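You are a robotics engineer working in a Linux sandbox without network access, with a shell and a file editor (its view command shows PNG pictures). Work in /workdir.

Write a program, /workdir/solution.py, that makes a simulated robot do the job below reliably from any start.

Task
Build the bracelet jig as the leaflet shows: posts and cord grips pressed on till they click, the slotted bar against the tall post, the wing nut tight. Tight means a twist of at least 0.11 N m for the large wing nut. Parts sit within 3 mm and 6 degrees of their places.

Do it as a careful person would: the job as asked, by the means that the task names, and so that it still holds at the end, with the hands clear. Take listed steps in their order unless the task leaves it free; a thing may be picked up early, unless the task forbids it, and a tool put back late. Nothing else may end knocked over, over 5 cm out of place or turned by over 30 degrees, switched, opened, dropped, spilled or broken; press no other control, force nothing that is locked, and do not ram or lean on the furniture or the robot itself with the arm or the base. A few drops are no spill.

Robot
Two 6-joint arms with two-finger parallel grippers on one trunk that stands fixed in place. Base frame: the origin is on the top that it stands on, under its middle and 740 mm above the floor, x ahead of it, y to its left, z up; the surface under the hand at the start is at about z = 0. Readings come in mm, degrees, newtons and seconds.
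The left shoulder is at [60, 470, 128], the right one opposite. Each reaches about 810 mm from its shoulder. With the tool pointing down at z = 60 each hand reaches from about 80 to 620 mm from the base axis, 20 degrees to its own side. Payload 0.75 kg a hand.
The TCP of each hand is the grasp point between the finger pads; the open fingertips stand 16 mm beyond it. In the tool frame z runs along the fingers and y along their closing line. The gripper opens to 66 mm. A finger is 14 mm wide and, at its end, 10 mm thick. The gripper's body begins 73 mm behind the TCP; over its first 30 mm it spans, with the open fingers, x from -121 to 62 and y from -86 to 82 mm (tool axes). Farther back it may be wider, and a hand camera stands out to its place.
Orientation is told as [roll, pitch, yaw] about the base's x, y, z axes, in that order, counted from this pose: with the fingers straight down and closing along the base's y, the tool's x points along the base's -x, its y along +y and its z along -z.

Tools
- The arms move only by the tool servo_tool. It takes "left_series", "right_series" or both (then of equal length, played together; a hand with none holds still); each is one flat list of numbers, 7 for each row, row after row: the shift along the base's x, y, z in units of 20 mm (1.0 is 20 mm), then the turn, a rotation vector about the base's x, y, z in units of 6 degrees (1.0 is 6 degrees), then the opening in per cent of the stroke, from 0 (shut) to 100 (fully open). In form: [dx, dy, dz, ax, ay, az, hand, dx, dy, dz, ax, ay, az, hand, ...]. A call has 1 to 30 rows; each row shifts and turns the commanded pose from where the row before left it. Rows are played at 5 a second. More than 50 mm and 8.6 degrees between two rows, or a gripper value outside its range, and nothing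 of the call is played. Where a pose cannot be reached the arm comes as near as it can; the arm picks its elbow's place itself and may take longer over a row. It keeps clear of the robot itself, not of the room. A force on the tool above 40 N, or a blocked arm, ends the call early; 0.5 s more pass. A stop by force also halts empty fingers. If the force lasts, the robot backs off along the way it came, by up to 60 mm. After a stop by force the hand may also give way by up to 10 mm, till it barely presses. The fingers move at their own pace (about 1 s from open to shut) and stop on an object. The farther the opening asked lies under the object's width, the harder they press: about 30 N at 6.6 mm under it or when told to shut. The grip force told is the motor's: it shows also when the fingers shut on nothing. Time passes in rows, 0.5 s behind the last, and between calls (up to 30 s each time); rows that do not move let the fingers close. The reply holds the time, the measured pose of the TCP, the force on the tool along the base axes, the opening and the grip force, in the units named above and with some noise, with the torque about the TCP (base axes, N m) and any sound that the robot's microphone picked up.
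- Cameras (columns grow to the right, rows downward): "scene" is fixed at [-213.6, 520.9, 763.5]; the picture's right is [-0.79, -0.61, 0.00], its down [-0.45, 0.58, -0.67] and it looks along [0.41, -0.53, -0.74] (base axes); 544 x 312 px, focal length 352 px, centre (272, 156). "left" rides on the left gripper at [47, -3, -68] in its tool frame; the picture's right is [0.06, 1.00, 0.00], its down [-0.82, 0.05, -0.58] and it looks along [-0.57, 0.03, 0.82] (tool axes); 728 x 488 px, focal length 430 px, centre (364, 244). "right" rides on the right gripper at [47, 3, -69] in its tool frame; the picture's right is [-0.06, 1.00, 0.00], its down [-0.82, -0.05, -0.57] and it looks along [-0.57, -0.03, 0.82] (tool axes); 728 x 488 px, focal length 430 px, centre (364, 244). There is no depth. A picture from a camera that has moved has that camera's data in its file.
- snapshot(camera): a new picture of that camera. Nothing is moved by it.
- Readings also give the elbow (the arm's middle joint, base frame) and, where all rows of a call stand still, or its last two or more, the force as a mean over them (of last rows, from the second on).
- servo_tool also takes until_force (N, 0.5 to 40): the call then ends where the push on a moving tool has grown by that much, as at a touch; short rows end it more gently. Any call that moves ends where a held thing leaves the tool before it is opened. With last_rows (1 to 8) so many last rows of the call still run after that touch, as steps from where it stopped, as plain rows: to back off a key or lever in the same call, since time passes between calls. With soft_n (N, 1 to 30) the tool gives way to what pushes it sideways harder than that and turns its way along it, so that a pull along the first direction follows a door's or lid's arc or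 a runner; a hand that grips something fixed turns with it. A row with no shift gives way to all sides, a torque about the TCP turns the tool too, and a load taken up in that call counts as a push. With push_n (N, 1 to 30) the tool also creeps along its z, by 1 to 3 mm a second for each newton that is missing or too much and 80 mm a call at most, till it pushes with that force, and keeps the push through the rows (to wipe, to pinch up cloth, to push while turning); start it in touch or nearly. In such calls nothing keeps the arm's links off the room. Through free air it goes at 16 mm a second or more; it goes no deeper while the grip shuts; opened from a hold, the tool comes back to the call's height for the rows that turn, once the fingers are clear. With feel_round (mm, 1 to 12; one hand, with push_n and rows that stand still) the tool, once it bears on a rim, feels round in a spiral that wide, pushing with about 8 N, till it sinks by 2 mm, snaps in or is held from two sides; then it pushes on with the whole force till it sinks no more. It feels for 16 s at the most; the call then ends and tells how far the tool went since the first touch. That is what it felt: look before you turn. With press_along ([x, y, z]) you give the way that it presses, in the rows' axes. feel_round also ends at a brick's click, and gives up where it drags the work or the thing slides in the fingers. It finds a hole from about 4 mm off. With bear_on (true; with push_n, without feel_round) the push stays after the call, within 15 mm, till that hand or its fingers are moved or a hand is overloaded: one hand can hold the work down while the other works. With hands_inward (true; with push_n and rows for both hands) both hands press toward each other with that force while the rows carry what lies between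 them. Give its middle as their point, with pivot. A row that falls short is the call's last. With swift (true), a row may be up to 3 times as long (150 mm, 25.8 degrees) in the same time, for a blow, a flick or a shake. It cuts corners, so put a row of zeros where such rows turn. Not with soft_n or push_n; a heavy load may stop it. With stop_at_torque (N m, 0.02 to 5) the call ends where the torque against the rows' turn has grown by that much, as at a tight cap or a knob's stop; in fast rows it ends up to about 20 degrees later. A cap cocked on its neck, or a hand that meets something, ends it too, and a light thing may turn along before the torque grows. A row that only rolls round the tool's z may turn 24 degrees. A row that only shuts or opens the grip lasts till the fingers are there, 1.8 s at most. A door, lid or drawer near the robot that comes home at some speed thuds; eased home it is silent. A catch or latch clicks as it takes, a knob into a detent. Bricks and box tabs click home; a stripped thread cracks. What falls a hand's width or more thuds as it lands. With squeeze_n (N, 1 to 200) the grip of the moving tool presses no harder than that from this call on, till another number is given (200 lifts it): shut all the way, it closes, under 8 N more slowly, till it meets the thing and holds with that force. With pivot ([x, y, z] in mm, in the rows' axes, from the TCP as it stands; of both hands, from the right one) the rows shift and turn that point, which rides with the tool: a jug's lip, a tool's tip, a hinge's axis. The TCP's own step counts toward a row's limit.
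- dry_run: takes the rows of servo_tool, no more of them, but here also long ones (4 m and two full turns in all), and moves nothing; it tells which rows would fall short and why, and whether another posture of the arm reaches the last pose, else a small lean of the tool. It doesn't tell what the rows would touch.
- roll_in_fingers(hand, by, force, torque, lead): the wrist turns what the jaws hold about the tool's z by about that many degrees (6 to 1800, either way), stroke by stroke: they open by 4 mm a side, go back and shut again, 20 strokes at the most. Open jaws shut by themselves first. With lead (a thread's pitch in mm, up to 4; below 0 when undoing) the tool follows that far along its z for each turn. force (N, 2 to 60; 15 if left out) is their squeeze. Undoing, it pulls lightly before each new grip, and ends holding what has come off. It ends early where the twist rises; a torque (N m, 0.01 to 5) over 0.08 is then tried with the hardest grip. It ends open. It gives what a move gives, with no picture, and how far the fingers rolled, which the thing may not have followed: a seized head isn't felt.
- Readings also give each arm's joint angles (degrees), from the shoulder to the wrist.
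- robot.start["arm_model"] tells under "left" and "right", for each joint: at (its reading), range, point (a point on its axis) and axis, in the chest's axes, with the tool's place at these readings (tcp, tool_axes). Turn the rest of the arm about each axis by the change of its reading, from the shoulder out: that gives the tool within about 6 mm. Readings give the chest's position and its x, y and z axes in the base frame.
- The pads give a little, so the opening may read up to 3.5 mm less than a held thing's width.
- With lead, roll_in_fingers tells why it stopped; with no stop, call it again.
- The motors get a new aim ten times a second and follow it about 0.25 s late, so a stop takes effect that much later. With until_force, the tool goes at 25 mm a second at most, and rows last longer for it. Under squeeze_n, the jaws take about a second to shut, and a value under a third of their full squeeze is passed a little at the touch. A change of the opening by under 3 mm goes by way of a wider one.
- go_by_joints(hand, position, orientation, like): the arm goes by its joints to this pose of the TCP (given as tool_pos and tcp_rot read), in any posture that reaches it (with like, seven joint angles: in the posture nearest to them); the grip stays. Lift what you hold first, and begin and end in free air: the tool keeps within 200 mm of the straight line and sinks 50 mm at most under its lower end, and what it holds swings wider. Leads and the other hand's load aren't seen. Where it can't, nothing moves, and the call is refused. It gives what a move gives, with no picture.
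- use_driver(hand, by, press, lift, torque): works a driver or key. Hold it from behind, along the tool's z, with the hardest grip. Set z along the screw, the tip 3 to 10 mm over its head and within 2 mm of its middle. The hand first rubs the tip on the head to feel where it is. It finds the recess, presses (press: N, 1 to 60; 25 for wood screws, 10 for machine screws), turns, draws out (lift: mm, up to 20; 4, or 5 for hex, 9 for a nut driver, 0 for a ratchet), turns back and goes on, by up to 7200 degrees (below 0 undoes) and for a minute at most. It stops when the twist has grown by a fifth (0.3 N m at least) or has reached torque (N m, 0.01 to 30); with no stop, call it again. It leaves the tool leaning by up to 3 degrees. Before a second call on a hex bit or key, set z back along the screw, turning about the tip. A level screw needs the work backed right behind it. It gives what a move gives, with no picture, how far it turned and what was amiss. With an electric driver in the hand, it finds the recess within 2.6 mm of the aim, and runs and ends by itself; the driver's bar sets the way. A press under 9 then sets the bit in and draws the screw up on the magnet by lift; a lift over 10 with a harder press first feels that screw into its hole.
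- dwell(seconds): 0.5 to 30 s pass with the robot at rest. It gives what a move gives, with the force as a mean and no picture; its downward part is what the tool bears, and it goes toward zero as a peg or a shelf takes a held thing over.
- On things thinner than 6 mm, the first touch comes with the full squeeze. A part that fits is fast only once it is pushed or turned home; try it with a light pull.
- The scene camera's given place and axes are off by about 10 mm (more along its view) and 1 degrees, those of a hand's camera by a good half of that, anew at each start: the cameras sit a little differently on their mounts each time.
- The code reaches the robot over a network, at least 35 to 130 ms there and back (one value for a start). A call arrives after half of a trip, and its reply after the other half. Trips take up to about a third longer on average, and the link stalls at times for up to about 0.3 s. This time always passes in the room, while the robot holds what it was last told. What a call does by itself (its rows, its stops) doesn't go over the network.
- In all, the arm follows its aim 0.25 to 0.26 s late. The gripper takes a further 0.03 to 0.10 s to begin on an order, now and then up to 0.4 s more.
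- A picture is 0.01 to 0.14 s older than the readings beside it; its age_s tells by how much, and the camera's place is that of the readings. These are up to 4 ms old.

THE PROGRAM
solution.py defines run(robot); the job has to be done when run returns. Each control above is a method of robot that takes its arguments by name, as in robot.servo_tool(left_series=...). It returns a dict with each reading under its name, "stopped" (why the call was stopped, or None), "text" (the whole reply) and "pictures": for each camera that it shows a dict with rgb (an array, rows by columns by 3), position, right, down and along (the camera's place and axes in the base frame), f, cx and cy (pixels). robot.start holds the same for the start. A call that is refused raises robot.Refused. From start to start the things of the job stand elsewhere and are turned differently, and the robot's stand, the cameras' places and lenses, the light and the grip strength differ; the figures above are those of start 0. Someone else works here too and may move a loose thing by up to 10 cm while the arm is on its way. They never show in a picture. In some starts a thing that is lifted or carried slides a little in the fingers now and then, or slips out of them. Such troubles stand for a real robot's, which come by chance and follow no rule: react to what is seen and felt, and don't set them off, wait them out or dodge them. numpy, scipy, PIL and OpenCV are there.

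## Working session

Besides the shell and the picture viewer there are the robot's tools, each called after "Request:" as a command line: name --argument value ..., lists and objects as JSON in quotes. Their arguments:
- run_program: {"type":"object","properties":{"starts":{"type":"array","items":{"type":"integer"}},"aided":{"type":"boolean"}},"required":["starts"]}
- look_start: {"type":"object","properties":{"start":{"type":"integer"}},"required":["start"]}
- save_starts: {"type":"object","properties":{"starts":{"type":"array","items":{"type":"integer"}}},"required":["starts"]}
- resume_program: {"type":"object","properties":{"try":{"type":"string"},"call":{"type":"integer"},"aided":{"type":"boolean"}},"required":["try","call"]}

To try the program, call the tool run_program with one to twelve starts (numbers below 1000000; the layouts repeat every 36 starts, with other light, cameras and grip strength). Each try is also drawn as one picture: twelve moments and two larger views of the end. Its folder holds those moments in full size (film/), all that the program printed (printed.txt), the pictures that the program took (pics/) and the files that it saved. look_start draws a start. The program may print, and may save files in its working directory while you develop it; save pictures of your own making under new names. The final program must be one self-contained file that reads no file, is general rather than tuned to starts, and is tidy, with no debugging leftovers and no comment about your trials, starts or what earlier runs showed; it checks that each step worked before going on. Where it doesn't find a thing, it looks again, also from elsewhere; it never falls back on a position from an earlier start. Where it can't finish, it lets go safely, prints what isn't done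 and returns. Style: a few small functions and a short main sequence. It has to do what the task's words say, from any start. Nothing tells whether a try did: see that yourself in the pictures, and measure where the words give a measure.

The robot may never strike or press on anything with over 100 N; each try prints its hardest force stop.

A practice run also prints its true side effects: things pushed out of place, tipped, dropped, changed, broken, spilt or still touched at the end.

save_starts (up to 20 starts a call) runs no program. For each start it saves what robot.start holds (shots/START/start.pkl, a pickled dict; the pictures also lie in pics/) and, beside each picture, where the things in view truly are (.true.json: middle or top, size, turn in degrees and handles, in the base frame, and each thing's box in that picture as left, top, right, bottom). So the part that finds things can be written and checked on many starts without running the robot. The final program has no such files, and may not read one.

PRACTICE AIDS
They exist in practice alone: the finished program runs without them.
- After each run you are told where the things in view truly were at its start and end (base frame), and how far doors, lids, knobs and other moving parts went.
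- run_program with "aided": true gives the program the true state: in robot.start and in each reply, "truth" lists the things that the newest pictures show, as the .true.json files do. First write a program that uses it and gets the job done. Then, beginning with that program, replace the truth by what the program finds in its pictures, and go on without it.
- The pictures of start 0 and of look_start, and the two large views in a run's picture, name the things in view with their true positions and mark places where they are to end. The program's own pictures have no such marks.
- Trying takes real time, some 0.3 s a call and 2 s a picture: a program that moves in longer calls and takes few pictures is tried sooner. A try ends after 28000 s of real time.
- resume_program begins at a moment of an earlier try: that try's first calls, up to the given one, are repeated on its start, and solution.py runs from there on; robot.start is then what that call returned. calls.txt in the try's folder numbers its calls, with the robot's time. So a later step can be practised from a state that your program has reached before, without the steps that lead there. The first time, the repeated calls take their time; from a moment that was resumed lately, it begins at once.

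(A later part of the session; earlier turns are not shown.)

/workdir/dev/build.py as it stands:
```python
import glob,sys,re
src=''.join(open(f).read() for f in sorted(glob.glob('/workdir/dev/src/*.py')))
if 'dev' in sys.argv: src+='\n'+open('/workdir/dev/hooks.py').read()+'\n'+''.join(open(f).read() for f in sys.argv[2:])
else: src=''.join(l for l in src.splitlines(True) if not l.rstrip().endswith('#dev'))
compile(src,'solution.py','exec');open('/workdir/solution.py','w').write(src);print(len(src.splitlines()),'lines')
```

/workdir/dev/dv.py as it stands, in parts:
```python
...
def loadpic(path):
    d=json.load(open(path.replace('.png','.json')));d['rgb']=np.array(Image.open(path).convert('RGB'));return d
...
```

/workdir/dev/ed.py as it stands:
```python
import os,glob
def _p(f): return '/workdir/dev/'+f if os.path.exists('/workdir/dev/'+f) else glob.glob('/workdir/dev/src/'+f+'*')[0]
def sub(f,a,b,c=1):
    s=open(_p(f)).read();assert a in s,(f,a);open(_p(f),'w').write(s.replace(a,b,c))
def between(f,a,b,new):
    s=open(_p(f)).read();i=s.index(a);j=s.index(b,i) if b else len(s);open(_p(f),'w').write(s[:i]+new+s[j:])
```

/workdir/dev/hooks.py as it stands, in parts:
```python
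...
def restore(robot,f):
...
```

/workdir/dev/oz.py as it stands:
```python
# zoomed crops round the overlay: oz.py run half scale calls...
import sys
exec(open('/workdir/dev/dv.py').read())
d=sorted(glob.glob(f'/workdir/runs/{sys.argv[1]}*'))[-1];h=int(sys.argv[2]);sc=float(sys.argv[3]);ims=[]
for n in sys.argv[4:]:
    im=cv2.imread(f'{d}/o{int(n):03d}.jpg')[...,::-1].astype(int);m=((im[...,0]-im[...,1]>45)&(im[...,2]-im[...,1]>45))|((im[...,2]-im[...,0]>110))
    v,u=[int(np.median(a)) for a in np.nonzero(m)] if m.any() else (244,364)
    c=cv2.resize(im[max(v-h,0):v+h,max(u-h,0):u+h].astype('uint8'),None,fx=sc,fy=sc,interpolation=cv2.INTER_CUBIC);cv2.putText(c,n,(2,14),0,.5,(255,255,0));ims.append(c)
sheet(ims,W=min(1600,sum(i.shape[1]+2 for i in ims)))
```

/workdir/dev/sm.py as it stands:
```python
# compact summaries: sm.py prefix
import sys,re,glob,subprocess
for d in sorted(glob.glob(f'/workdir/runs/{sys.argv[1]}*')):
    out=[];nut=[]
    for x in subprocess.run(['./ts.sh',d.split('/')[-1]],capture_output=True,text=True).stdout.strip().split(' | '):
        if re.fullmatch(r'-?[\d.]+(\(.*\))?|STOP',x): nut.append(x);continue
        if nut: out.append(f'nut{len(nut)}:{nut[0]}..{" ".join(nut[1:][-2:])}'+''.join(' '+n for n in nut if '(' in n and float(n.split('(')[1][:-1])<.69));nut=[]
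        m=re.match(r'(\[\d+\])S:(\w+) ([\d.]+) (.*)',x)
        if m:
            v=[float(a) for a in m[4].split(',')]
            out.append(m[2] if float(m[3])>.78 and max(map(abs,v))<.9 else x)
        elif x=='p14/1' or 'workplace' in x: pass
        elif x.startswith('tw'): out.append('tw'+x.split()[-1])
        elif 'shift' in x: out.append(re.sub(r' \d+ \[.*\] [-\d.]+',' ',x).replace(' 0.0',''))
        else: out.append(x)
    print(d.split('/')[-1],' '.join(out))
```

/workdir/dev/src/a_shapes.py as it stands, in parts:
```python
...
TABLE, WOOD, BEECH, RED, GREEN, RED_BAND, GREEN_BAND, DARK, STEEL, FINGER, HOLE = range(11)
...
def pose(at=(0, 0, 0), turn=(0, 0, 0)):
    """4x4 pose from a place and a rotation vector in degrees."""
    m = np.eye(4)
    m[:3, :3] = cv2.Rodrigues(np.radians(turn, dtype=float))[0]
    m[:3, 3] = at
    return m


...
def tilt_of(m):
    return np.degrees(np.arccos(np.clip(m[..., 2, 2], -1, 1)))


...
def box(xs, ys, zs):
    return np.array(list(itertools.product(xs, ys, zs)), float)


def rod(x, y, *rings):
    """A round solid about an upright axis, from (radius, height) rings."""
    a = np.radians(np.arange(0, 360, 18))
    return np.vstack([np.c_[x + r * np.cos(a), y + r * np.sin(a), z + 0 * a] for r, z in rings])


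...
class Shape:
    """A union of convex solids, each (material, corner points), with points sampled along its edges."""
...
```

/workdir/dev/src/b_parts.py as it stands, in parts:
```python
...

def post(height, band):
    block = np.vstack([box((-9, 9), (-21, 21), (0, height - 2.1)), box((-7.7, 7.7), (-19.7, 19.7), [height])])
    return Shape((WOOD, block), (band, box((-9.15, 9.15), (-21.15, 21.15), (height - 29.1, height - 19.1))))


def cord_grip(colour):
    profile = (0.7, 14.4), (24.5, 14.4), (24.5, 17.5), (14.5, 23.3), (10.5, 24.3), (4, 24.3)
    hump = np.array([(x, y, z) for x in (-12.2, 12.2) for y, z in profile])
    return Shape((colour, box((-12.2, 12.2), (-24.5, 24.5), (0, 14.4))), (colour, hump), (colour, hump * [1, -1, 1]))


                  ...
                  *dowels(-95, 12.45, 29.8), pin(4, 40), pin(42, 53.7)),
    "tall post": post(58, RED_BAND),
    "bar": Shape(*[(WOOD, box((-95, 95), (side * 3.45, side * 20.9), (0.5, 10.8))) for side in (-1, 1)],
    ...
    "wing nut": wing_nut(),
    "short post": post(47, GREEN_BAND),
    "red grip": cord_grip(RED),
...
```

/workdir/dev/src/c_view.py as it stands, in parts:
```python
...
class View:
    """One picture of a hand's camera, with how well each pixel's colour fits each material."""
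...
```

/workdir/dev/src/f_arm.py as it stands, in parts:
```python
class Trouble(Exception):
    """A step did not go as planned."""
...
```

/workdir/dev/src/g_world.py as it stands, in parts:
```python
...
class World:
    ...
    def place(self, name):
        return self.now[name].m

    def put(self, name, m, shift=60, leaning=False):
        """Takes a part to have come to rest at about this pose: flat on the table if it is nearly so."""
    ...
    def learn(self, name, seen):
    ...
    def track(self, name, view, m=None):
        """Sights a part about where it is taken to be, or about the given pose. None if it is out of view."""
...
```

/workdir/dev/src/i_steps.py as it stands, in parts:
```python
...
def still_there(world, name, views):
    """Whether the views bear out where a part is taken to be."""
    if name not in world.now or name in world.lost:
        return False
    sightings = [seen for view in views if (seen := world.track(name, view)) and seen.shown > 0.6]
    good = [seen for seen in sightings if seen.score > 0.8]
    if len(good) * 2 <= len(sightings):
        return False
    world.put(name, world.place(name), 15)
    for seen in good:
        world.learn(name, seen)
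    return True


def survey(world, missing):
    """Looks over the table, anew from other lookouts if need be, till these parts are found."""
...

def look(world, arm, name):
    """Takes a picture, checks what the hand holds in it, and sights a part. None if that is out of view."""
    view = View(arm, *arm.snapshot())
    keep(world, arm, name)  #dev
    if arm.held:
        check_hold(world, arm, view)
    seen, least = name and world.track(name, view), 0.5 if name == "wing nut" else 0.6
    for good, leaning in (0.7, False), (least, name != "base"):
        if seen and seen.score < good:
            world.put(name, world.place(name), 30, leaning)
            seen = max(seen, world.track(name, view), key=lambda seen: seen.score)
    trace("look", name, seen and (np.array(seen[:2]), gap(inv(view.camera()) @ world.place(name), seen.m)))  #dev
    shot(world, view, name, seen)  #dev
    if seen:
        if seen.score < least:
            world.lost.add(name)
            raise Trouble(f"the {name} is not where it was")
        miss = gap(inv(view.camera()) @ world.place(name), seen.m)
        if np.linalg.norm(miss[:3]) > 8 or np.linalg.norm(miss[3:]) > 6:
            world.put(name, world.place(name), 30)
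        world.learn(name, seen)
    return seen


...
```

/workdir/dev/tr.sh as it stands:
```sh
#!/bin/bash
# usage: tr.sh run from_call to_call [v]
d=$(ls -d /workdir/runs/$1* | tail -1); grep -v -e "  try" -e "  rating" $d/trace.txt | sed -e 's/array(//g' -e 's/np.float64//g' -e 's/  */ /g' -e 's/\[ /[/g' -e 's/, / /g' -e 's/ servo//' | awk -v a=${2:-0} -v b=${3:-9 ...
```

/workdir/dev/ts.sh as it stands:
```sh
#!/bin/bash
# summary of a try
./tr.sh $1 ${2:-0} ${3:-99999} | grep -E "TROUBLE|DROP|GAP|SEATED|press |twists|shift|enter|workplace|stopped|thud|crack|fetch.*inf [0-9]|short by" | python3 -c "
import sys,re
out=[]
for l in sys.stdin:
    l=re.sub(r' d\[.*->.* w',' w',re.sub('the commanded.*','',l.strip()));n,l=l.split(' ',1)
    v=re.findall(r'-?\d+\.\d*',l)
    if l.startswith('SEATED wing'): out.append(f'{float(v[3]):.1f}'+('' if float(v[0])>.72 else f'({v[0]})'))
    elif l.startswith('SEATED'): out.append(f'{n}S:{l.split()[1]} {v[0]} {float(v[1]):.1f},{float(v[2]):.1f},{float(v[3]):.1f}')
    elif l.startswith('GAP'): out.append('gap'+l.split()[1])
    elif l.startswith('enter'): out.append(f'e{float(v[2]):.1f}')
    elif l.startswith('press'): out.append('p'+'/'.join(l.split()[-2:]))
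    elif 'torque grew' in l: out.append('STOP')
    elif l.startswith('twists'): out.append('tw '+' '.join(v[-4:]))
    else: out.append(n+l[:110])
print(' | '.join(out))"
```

View /workdir/dev/m.png

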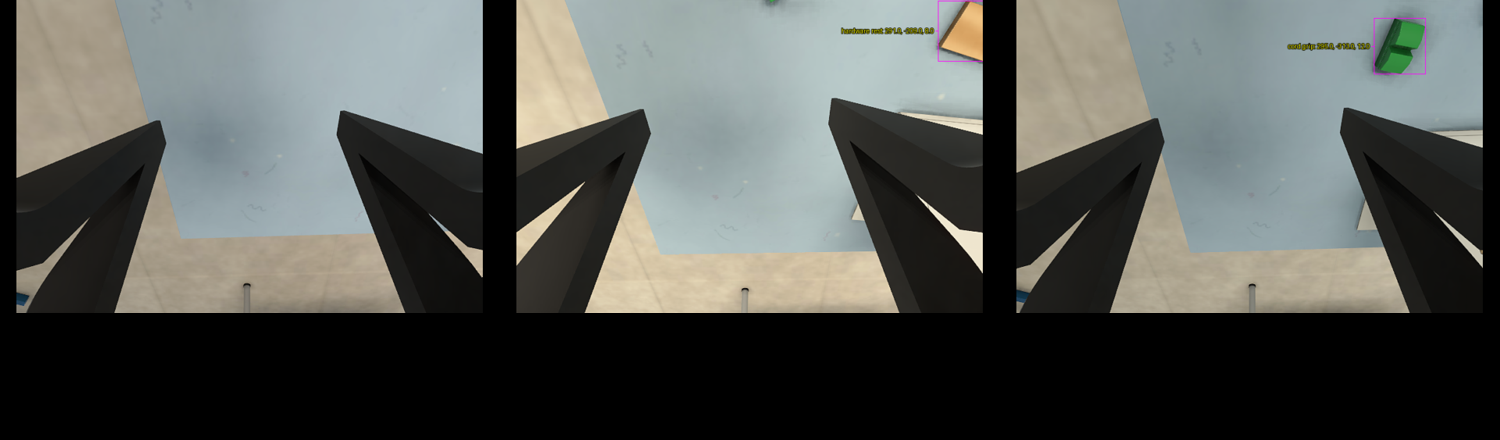

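```bash
cd /workdir/dev; W=150 ./tr.sh 063_start156 800 1349 | grep "found short\|shift\|option short\|TROUBLE\|look short" | cut -c1-120 | head -24; grep "truth.*short" ../runs/063_start156/trace.txt | sed -n '1p;8p;14p;20p' | cut -c1-150
```

```text
[844] option short post left 54 18 180.0 179.99
[846] look short post ([0.92 0.99]) [0.55 -0.  -0.1  -0.41 0.09 0.07]))
[848] look short post ([0.91 1. ]) [-0.36 -0.58 -0.91 -0.57 0.18 0.06]))
[858] TROUBLE test drop of short post
[918] found short post [57.9 7.03 11.49 12.75 97.43] 0.88
[918] shift short post 513 [136.35 -150. 9.15] 180.0 90.0
[918] option short post right 225 42 90.0 172.56
[921] look short post ([0.87 0.85]) [0.5  -0.11 0.  0.16 -3.01 0.42]))
[923] look short post ([0.84 0.93]) [0.93 0.22 0.28 0.11 -2.03 0.03]))
[941] look short post ([0.86 0.93]) [-0.06 1.74 0.81 -0.45 1.07 0.1 ]))
[941] shift short post 373 [110. -150. 0.] 0.0 0.0
[941] option short post right 85 42 130.0 139.92
[943] look short post ([0.77 1. ]) [-1.46 -0.56 0.13 0.07 0.6  -0.02]))
[945] look short post ([0.72 1. ]) [-0.37 -0.1  -0.76 0.04 0.57 -0. ]))
[969] look short post ([0.68 0.51]) [2.76 -3.22 0.9  -0.46 1.74 -0.17]))
[969] option short post right 18 18 180.0 179.86
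[972] look short post ([0.77 1. ]) [0.31 -0.  1.79 0.48 -0.03 0.56]))
[975] look short post ([0.74 1. ]) [-0.14 0.18 1.03 -0.02 -0.08 0.08]))
[1061] TROUBLE the short post did not go onto its seat
[1100] option short post right 17 18 170.0 170.0
[1103] look short post ([0.78 1. ]) [0.57 0.83 1.32 0.36 0.05 0.29]))
[1105] look short post ([0.75 1. ]) [0.14 0.12 0.75 0.36 -0.09 -0.2 ]))
[1207] TROUBLE the short post did not go onto its seat
[1247] option short post right 19 18 170.0 170.0
[846]    truth shortjigpo:[34,107,23]y154t0z[0,47]
[941]    truth shortjigpo:[108,-147,9]y-179t90z[0,18]
[972]    truth shortjigpo:[109,-148,23]y-178t180z[0,47]
[999]    truth ruledjigba:[202,62,27]y-104t0z[0,54] shortjigpo:[181,-27,82]y76t179z[58,105]
```

```bash
cd /workdir/dev; python3 oz.py 063_start156 130 1.3 848 923 945 975
```

```text
(no output)
```

View /workdir/dev/m.png

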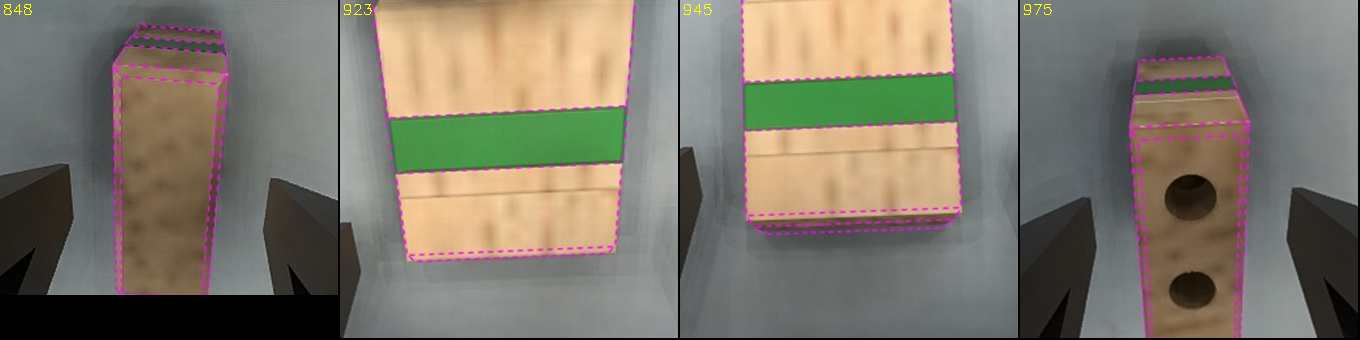

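```bash
cd /workdir/dev; cat t_lk.py; python3 - <<'E'
from ed import *
between('b_','def post(','def cord_grip(','''def post(height, band, pitch):
    block = np.vstack([box((-9, 9), (-21, 21), (0, height - 2.1)), box((-7.7, 7.7), (-19.7, 19.7), [height])])
    holes = [(STEEL, rod(0, side * pitch, (4.2, -0.1), (4.2, 1))) for side in (-1, 1)]
    return Shape((WOOD, block), (band, box((-9.15, 9.15), (-21.15, 21.15), (height - 29.1, height - 19.1))), *holes)


''')
sub('b_','post(58, RED_BAND)','post(58, RED_BAND, 12.45)');sub('b_','post(47, GREEN_BAND)','post(47, GREEN_BAND, 9)')
E
cat > t_tmp.py <<'E'
exec(open('/workdir/dev/dv.py').read())
F=pose((0,0,47),(0,180,0))
for d in sorted(glob.glob('/workdir/runs/063*'))+sorted(glob.glob('/workdir/runs/062*'))[:3]:
    out=[]
    for f in sorted(glob.glob(d+'/lk*.pkl'),key=lambda f:int(f.split('lk')[-1][:-4])):
        k=pickle.load(open(f,'rb'))
        if k['name']!='short post': continue
        w=restore(None,f);arm=w.arms[k['side']=='right'];pics=sorted(glob.glob(d+'/pics/*.png'),key=lambda p:int(os.path.basename(p).split('_')[0]));pics=[p for p in pics if '/000_' not in p]
        v=View(arm,arm.joints,loadpic(pics[k['pic']-1]));a=w.track('short post',v);b=w.track('short post',v,w.place('short post')@F)
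        t=[x for x in k['truth'] if 'short' in x['name']]
        out.append(f"{k['n']}:{a and round(a.score,2)}/{b and round(b.score,2)} t{tilt_of(w.place('short post')):.0f}/{t and t[0]['tilt']}")
    print(d[-12:],*out)
E
python3 t_tmp.py
```

```text
# replay looks offline: t_lk.py RUN:call ...
import sys
exec(open('/workdir/dev/dv.py').read())
ims=[]
for arg in sys.argv[1:]:
  r,ns=arg.split(':');d=sorted(glob.glob(f'/workdir/runs/{r}*'))[-1];files=sorted(glob.glob(d+'/pics/*.png'))[3:]
  for n in map(int,ns.split(',')):
    L=pickle.load(open(f'{d}/lk{n:03d}.pkl','rb'));w=restore(None,f'{d}/lk{n:03d}.pkl');a=w.arms[L['side']=='right'];p=loadpic(files[L['pic']-1])
    a.snapshot=lambda:(a.joints,p);got=[];shot=lambda w,v,n,s:got.append((v,s));t=time.time()
    try: look(w,a,L['name'])
    except Trouble as e: print('TROUBLE',e)
    v,s=got[0];m=w.place(L['name']);print(arg[:14],n,round(time.time()-t,1),m[:3,3],m[2,:3])
    if s: ims.append(cv2.resize(overlay(v,[(w.shapes[L['name']],s.m)],3),(260,200)))
sheet(ims,W=1320)
063_start145
063_start154 684:0.91/0.76 t0/0 686:0.93/0.75 t0/0 760:0.91/0.76 t90/90 762:0.86/0.73 t90/90 779:0.9/0.73 t0/0 781:0.91/0.76 t0/0 783:0.91/0.76 t0/0
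063_start155
063_start156 846:0.92/0.76 t0/0 848:0.91/0.75 t0/0 921:0.87/0.98 t97/90 923:0.84/0.94 t94/90 941:0.86/0.98 t90/90 943:0.77/0.96 t90/90 945:0.73/0.9 t90/90 969:0.68/0.95 t0/180 972:0.77/0.96 t0/180 975:0.74/0.97 t0/180 1103:0.78/0.97 t0/180 1105:0.75/0.97 t0/180 1250:0.69/0.98 t0/180 1252:0.71/0.89 t0/180
063_start157 783:0.89/0.75 t0/0 785:0.91/0.78 t0/0 861:0.95/0.81 t0/0 864:0.94/0.79 t0/0
063_start168
062_start101 522:0.9/0.8 t0/0 524:0.91/0.82 t0/0
062_start109
062_start112 359:0.1500244140625/0.79 t0/0 361:0.95/0.81 t0/0
```

```bash
cd /workdir/dev; python3 - <<'E'
from ed import *
sub('i_','''def look(world, arm, name):''','''def check_ends(world, view, seen):
    """The short post's ends are much alike: makes sure that it is not the other way round."""
    turned = world.place("short post") @ pose((0, 0, 47), (0, 180, 0))
    other = world.track("short post", view, turned)
    if other and other.score > max(seen.score + 0.06, 0.85):
        world.put("short post", turned, 15)
        raise Trouble("the short post is the other way round")


def look(world, arm, name):''')
sub('i_','''        world.learn(name, seen)
    return seen
''','''        world.learn(name, seen)
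        if name == "short post":
            check_ends(world, view, seen)
    return seen
''')
E
python3 build.py dev
```

```text
1738 lines
```

Request:
run_program --starts '[181,183,185,186,187,188,189]' --aided true

```text
start 181: the program ran to its end; ended at 1094 s after 444 calls; force stops 0; side effects: none; picture: runs/064_start181/film.png
truly, at the start (base frame, mm): ruled jig base middle [192.0, -50.0, 27.0], turned -173.0 degrees; slotted jig bar middle [194.0, 113.0, 12.0], turned -167.0 degrees; nylon washer middle [166.0, -162.0, 18.0], turned -97.0 degrees; tall jig post middle [-45.0, -93.0, 29.0], turned 121.0 degrees; large wing nut middle [298.0, -170.0, 8.0], turned 53.0 degrees; short jig post middle [123.0, 16.0, 23.0], turned 62.0 degrees; cord grip middle [27.0, 194.0, 12.0], turned 159.0 degrees; cord grip middle [57.0, -330.0, 12.0], turned -98.0 degrees; jig leaflet middle [472.0, 94.0, 133.0], turned -93.0 degrees; hardware rest middle [163.0, -189.0, 8.0], turned -97.0 degrees
truly, at the end (base frame, mm): ruled jig base middle [194.0, -46.0, 27.0], turned -177.0 degrees; slotted jig bar middle [185.0, -47.0, 41.0], turned -178.0 degrees; tall jig post middle [289.0, -42.0, 59.0], turned 3.0 degrees; large wing nut middle [152.0, -48.0, 52.0], turned 137.0 degrees; short jig post middle [99.0, -50.0, 65.0], turned -177.0 degrees; cord grip middle [289.0, -42.0, 90.0], turned -178.0 degrees; cord grip middle [99.0, -50.0, 90.0], turned -177.0 degrees; sealed paste pot middle [500.0, 500.0, 42.0], turned -90.0 degrees; masking tape roll middle [520.0, 400.0, 12.0], turned -90.0 degrees; hardware rest middle [163.0, -189.0, 8.0], turned -97.0 degrees
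The jig is built.

start 183: the program ran to its end; ended at 1645 s after 648 calls; force stops 0; side effects: none; picture: runs/064_start183/film.png
truly, at the start (base frame, mm): ruled jig base middle [90.0, -50.0, 27.0], turned -90.0 degrees; slotted jig bar middle [155.0, 41.0, 12.0], turned 86.0 degrees; nylon washer middle [229.0, -113.0, 18.0], turned -95.0 degrees; tall jig post middle [130.0, -306.0, 29.0], turned -72.0 degrees; short jig post middle [24.0, 185.0, 23.0], turned 24.0 degrees; cord grip middle [122.0, 225.0, 12.0], turned 108.0 degrees; cord grip middle [33.0, -275.0, 12.0], turned -165.0 degrees; jig leaflet middle [436.0, -173.0, 133.0], turned -95.0 degrees; hardware rest middle [226.0, -140.0, 8.0], turned -95.0 degrees; masking tape roll middle [570.0, 350.0, 12.0], turned -90.0 degrees
truly, at the end (base frame, mm): ruled jig base middle [272.0, 75.0, 27.0], turned -107.0 degrees; slotted jig bar middle [270.0, 67.0, 41.0], turned -107.0 degrees; nylon washer middle [260.0, 35.0, 42.0], turned 2.0 degrees; tall jig post middle [301.0, 166.0, 59.0], turned 73.0 degrees; large wing nut middle [260.0, 35.0, 52.0], turned 96.0 degrees; short jig post middle [244.0, -15.0, 65.0], turned -107.0 degrees; cord grip middle [301.0, 166.0, 90.0], turned -107.0 degrees; cord grip middle [244.0, -15.0, 90.0], turned 73.0 degrees; jig leaflet middle [436.0, -173.0, 133.0], turned -95.0 degrees; hardware rest middle [226.0, -140.0, 8.0], turned -95.0 degrees
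the right arm was stopped: stopped in row 8 (right hand): the held thing left the tool; the commanded pose is now the measured one
the base is not where it was
the left arm was stopped: out of reach
The jig is built.

start 185: the program ran to its end; ended at 1147 s after 476 calls; force stops 0; side effects: none; picture: runs/064_start185/film.png
truly, at the start (base frame, mm): ruled jig base middle [209.0, 85.0, 27.0], turned -101.0 degrees; slotted jig bar middle [170.0, -104.0, 12.0], turned 170.0 degrees; nylon washer middle [256.0, -235.0, 18.0], turned -74.0 degrees; tall jig post middle [170.0, -200.0, 29.0], turned 4.0 degrees; large wing nut middle [355.0, -234.0, 8.0], turned 92.0 degrees; short jig post middle [80.0, 41.0, 23.0], turned -65.0 degrees; cord grip middle [23.0, 258.0, 12.0], turned 103.0 degrees; cord grip middle [66.0, -279.0, 12.0], turned -44.0 degrees; jig leaflet middle [480.0, -172.0, 133.0], turned -90.0 degrees; hardware rest middle [263.0, -261.0, 8.0], turned -74.0 degrees; masking tape roll middle [570.0, 350.0, 12.0], turned -90.0 degrees; sealed paste pot middle [550.0, 450.0, 42.0], turned -90.0 degrees
truly, at the end (base frame, mm): ruled jig base middle [217.0, 94.0, 27.0], turned -100.0 degrees; slotted jig bar middle [216.0, 86.0, 41.0], turned -100.0 degrees; nylon washer middle [210.0, 54.0, 42.0], turned 140.0 degrees; tall jig post middle [233.0, 188.0, 59.0], turned -100.0 degrees; large wing nut middle [210.0, 53.0, 52.0], turned 76.0 degrees; short jig post middle [201.0, 1.0, 65.0], turned 80.0 degrees; cord grip middle [233.0, 188.0, 90.0], turned -100.0 degrees; cord grip middle [201.0, 1.0, 90.0], turned 80.0 degrees; hardware rest middle [263.0, -261.0, 8.0], turned -74.0 degrees; sealed paste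 pot middle [550.0, 450.0, 42.0], turned -90.0 degrees; jig leaflet middle [480.0, -172.0, 133.0], turned -90.0 degrees; masking tape roll middle [570.0, 350.0, 12.0], turned -90.0 degrees
The jig is built.

start 186: the program ran to its end; ended at 1341 s after 567 calls; force stops 0; side effects: none; picture: runs/064_start186/film.png
truly, at the start (base frame, mm): ruled jig base middle [90.0, -50.0, 27.0], turned -90.0 degrees; slotted jig bar middle [222.0, 145.0, 12.0], turned -100.0 degrees; tall jig post middle [9.0, -224.0, 29.0], turned -16.0 degrees; short jig post middle [23.0, 123.0, 23.0], turned -154.0 degrees; cord grip middle [54.0, 250.0, 12.0], turned -87.0 degrees; cord grip middle [157.0, -189.0, 12.0], turned 64.0 degrees; jig leaflet middle [445.0, -81.0, 133.0], turned -91.0 degrees; hardware rest middle [248.0, -206.0, 8.0], turned -100.0 degrees
truly, at the end (base frame, mm): ruled jig base middle [154.0, -9.0, 27.0], turned -35.0 degrees; slotted jig bar middle [161.0, -14.0, 41.0], turned -35.0 degrees; nylon washer middle [188.0, -33.0, 42.0], turned 106.0 degrees; tall jig post middle [77.0, 46.0, 59.0], turned 145.0 degrees; short jig post middle [231.0, -64.0, 65.0], turned 145.0 degrees; cord grip middle [77.0, 46.0, 90.0], turned 145.0 degrees; cord grip middle [231.0, -64.0, 90.0], turned -35.0 degrees; sealed paste pot middle [550.0, 450.0, 42.0], turned -90.0 degrees; hardware rest middle [248.0, -206.0, 8.0], turned -100.0 degrees; masking tape roll middle [570.0, 350.0, 12.0], turned -90.0 degrees
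The jig is built.

start 187: the program ran to its end; ended at 1196 s after 494 calls; force stops 0; side effects: none; picture: runs/064_start187/film.png
truly, at the start (base frame, mm): ruled jig base middle [210.0, -50.0, 27.0], turned 90.0 degrees; slotted jig bar middle [121.0, -54.0, 12.0], turned -110.0 degrees; tall jig post middle [288.0, -22.0, 29.0], turned -110.0 degrees; short jig post middle [194.0, -245.0, 23.0], turned -63.0 degrees; cord grip middle [101.0, -311.0, 12.0], turned 13.0 degrees; cord grip middle [187.0, 157.0, 12.0], turned -54.0 degrees; hardware rest middle [99.0, 142.0, 8.0], turned 62.0 degrees
truly, at the end (base frame, mm): ruled jig base middle [211.0, -51.0, 27.0], turned 89.0 degrees; slotted jig bar middle [211.0, -43.0, 41.0], turned 88.0 degrees; nylon washer middle [212.0, -10.0, 42.0], turned 168.0 degrees; tall jig post middle [208.0, -146.0, 59.0], turned -91.0 degrees; large wing nut middle [212.0, -9.0, 52.0], turned -121.0 degrees; short jig post middle [213.0, 43.0, 65.0], turned -92.0 degrees; cord grip middle [213.0, 43.0, 90.0], turned -92.0 degrees; hardware rest middle [99.0, 142.0, 8.0], turned 62.0 degrees
the green grip is not where it was
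The jig is built.

start 188: the program ran to its end; ended at 1272 s after 516 calls; force stops 0; side effects: none; picture: runs/064_start188/film.png
truly, at the start (base frame, mm): ruled jig base middle [90.0, 50.0, 27.0], turned -90.0 degrees; slotted jig bar middle [233.0, 33.0, 12.0], turned -88.0 degrees; nylon washer middle [215.0, -163.0, 18.0], turned -91.0 degrees; tall jig post middle [131.0, -111.0, 29.0], turned 1.0 degrees; large wing nut middle [309.0, -182.0, 8.0], turned 129.0 degrees; short jig post middle [84.0, 268.0, 23.0], turned -106.0 degrees; cord grip middle [209.0, 176.0, 12.0], turned 0.0 degrees; cord grip middle [24.0, -305.0, 12.0], turned -2.0 degrees; jig leaflet middle [427.0, 112.0, 133.0], turned -97.0 degrees; hardware rest middle [215.0, -190.0, 8.0], turned -91.0 degrees
truly, at the end (base frame, mm): ruled jig base middle [138.0, 160.0, 27.0], turned 73.0 degrees; slotted jig bar middle [141.0, 168.0, 41.0], turned 72.0 degrees; nylon washer middle [151.0, 199.0, 42.0], turned -42.0 degrees; tall jig post middle [110.0, 69.0, 59.0], turned -108.0 degrees; large wing nut middle [150.0, 200.0, 52.0], turned 129.0 degrees; short jig post middle [167.0, 250.0, 65.0], turned -108.0 degrees; cord grip middle [110.0, 69.0, 90.0], turned 72.0 degrees; cord grip middle [167.0, 250.0, 90.0], turned 73.0 degrees; sealed paste pot middle [550.0, 550.0, 42.0], turned -90.0 degrees; hardware rest middle [215.0, -190.0, 8.0], turned -91.0 degrees; jig leaflet middle [427.0, 112.0, 133.0], turned -97.0 degrees
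The jig is built.

start 189: the program ran to its end; ended at 1312 s after 510 calls; force stops 0; side effects: none; picture: runs/064_start189/film.png
truly, at the start (base frame, mm): ruled jig base middle [139.0, 65.0, 27.0], turned -93.0 degrees; slotted jig bar middle [253.0, 131.0, 12.0], turned 115.0 degrees; nylon washer middle [217.0, -102.0, 18.0], turned -114.0 degrees; tall jig post middle [39.0, -81.0, 29.0], turned 73.0 degrees; large wing nut middle [277.0, -38.0, 8.0], turned -117.0 degrees; short jig post middle [65.0, 127.0, 23.0], turned -32.0 degrees; cord grip middle [197.0, 301.0, 12.0], turned 135.0 degrees; cord grip middle [172.0, -309.0, 12.0], turned 29.0 degrees; jig leaflet middle [506.0, -125.0, 133.0], turned -90.0 degrees; hardware rest middle [206.0, -127.0, 8.0], turned -114.0 degrees; masking tape roll middle [570.0, 400.0, 12.0], turned -90.0 degrees; sealed paste pot middle [550.0, 500.0, 42.0], turned -90.0 degrees
truly, at the end (base frame, mm): ruled jig base middle [183.0, 64.0, 27.0], turned -135.0 degrees; slotted jig bar middle [177.0, 57.0, 41.0], turned -134.0 degrees; nylon washer middle [154.0, 34.0, 42.0], turned 58.0 degrees; tall jig post middle [250.0, 131.0, 59.0], turned 46.0 degrees; large wing nut middle [154.0, 34.0, 52.0], turned 11.0 degrees; short jig post middle [117.0, -4.0, 65.0], turned 45.0 degrees; cord grip middle [250.0, 131.0, 90.0], turned -135.0 degrees; cord grip middle [117.0, -4.0, 90.0], turned -135.0 degrees; hardware rest middle [206.0, -127.0, 8.0], turned -114.0 degrees; jig leaflet middle [506.0, -125.0, 133.0], turned -90.0 degrees
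the right arm was stopped: out of reach
The jig is built.
```

```bash
cd /workdir/dev; ls; ls ../runs | tail -20; python3 sm.py 064 | head -120
```

```text
an1.py
an10.py
an11.py
an12.py
an13.py
an2.py
an3.py
an4.py
an5.py
an6.py
an7.py
an8.py
an9.py
build.py
cal_finger.py
cal_parts.py
cov.py
crop.py
dv.py
e1.py
ed.py
exp1.py
exp2.py
exp3.py
exp4.py
hooks.py
kin.py
lay.py
lib0.py
m.png
m2.png
m3.png
mont.py
names.py
o1.txt
o2.txt
obs0.pkl
obs14.pkl
obs4.pkl
old
om.py
ov.py
ov0.png
ov1.png
ov2.png
oz.py
res.sh
sm.py
src
sv.py
t1.py
t_008_right.png
t_022_right.png
t_027_right.png
t_crop.py
t_dry.py
t_dry2.py
t_find.py
t_fp.py
t_gap.py
t_l2.py
t_leaf.py
t_lk.py
t_ln.py
t_log.py
t_nut.py
t_plan.py
t_ref.py
t_show.py
t_sp.py
t_tint.py
t_tmp.py
t_v.py
te.py
tf.sh
tg.py
tr.sh
ts.sh
x_drop.py
x_dry.py
x_exp.py
x_few.py
x_gap.py
x_log.py
x_nut.py
x_res.py
x_tw.py
061_start97
062_start101
062_start109
062_start112
062_start93
062_start96
062_start97
063_start145
063_start154
063_start155
063_start156
063_start157
063_start168
064_start181
064_start183
064_start185
064_start186
064_start187
064_start188
064_start189
064_start181 e5.0 tall gap0 [92]S:bar 0.83 0.0,1.0,2.7 e8.0 [109]S:washer 0.8 0.2,0.5,-1.0 e5.0 nut7:5.0..2.6 2.2 gap0 [229]S:bar 0.84 0.2,0.8,2.2 nut8:1.5..STOP -0.8 tw0.18 nut1:-0.4.. tw0.28 e5.8 short e2.3 red e5.7 green
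064_start183 [28]shift base  #42r n15 w0.0 stopped in row 8 (right hand): the held thing left the tool;  [42]TROUBLE the right arm was stopped: stopped in row 8 (right hand): the held thing left the tool;  [75]shift base  [81]TROUBLE the base is not where it was [112]shift base  [123]TROUBLE the left arm was stopped: out of reach [154]shift base  [179]shift tall post  e10.2 e10.1 e8.9 tall gap0 bar e11.2 e10.7 e10.7 e4.5 washer e4.7 nut10:5.9..3.0 2.6 gap0 bar nut8:2.3..STOP -0.1 tw0.29 e3.8 short e5.2 red e1.4 green
064_start185 [28]shift tall post  e8.3 tall gap0 bar e5.2 washer e4.3 nut7:4.8..2.9 2.1 gap0 bar nut8:2.1..STOP -0.2 tw0.29 e3.7 short e3.9 red e1.3 green
064_start186 [28]shift base  e6.5 tall gap0 bar e6.0 washer e5.4 nut8:5.1..3.1 2.5 gap0 bar nut11:2.3..0.7 0.9 tw0.12 nut3:0.3..STOP 0.4 tw0.17 nut1:0.1.. tw0.32 e5.2 short e6.7 red e4.8 green
064_start187 e8.1 tall gap0 bar e7.7 washer e6.1 nut5:5.1..2.8 2.1 gap0 bar nut13:3.5..STOP 0.1 tw0.31 e5.7 short e4.2 red [431]TROUBLE the green grip is not where it was e4.6 green
064_start188 [28]shift base  e7.1 tall gap0 bar [113]shift washer  e9.8 washer [169]shift wing nut  e6.1 nut7:6.0..2.8 2.4 gap0 bar nut8:2.2..STOP -0.4 tw0.29 e6.0 short e4.3 red [460]shift green grip  e4.6 green
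064_start189 [28]shift base  e4.7 [72]S:tall 0.93 -0.6,1.4,1.4 gap0 bar e7.8 [132]S:washer 0.93 -0.2,-0.4,1.0 e6.0 nut7:5.9..2.9 2.4 gap0 bar nut8:2.1..STOP -0.1 tw0.29 [359]TROUBLE the right arm was stopped: out of reach [391]shift base  e6.9 short e5.4 red e5.5 green
```

```bash
cd /workdir/dev; wc -l src/*; cat build.py; cat tr.sh; cat sm.py
```

```text
  162 src/a_shapes.py
   74 src/b_parts.py
  160 src/c_view.py
   79 src/d_search.py
   72 src/e_reach.py
  137 src/f_arm.py
  230 src/g_world.py
  217 src/h_plan.py
  208 src/i_steps.py
  335 src/j_fit.py
 1674 total
import glob,sys,re
src=''.join(open(f).read() for f in sorted(glob.glob('/workdir/dev/src/*.py')))
if 'dev' in sys.argv: src+='\n'+open('/workdir/dev/hooks.py').read()+'\n'+''.join(open(f).read() for f in sys.argv[2:])
else: src=''.join(l for l in src.splitlines(True) if not l.rstrip().endswith('#dev'))
compile(src,'solution.py','exec');open('/workdir/solution.py','w').write(src);print(len(src.splitlines()),'lines')
#!/bin/bash
# usage: tr.sh run from_call to_call [v]
d=$(ls -d /workdir/runs/$1* | tail -1); grep -v -e "  try" -e "  rating" $d/trace.txt | sed -e 's/array(//g' -e 's/np.float64//g' -e 's/  */ /g' -e 's/\[ /[/g' -e 's/, / /g' -e 's/ servo//' | awk -v a=${2:-0} -v b=${3:-99999} -v v=$4 '{n=$1; gsub(/[^0-9]/,"",n); if(n+0>=a && n+0<=b && (v!="" || $1 !~ /^#/ || $0 ~ /heard|stop|short by/)) print}' | cut -c1-${W:-200}
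# compact summaries: sm.py prefix
import sys,re,glob,subprocess
for d in sorted(glob.glob(f'/workdir/runs/{sys.argv[1]}*')):
    out=[];nut=[]
    for x in subprocess.run(['./ts.sh',d.split('/')[-1]],capture_output=True,text=True).stdout.strip().split(' | '):
        if re.fullmatch(r'-?[\d.]+(\(.*\))?|STOP',x): nut.append(x);continue
        if nut: out.append(f'nut{len(nut)}:{nut[0]}..{" ".join(nut[1:][-2:])}'+''.join(' '+n for n in nut if '(' in n and float(n.split('(')[1][:-1])<.69));nut=[]
        m=re.match(r'(\[\d+\])S:(\w+) ([\d.]+) (.*)',x)
        if m:
            v=[float(a) for a in m[4].split(',')]
            out.append(m[2] if float(m[3])>.78 and max(map(abs,v))<.9 else x)
        elif x=='p14/1' or 'workplace' in x: pass
        elif x.startswith('tw'): out.append('tw'+x.split()[-1])
        elif 'shift' in x: out.append(re.sub(r' \d+ \[.*\] [-\d.]+',' ',x).replace(' 0.0',''))
        else: out.append(x)
    print(d.split('/')[-1],' '.join(out))
```

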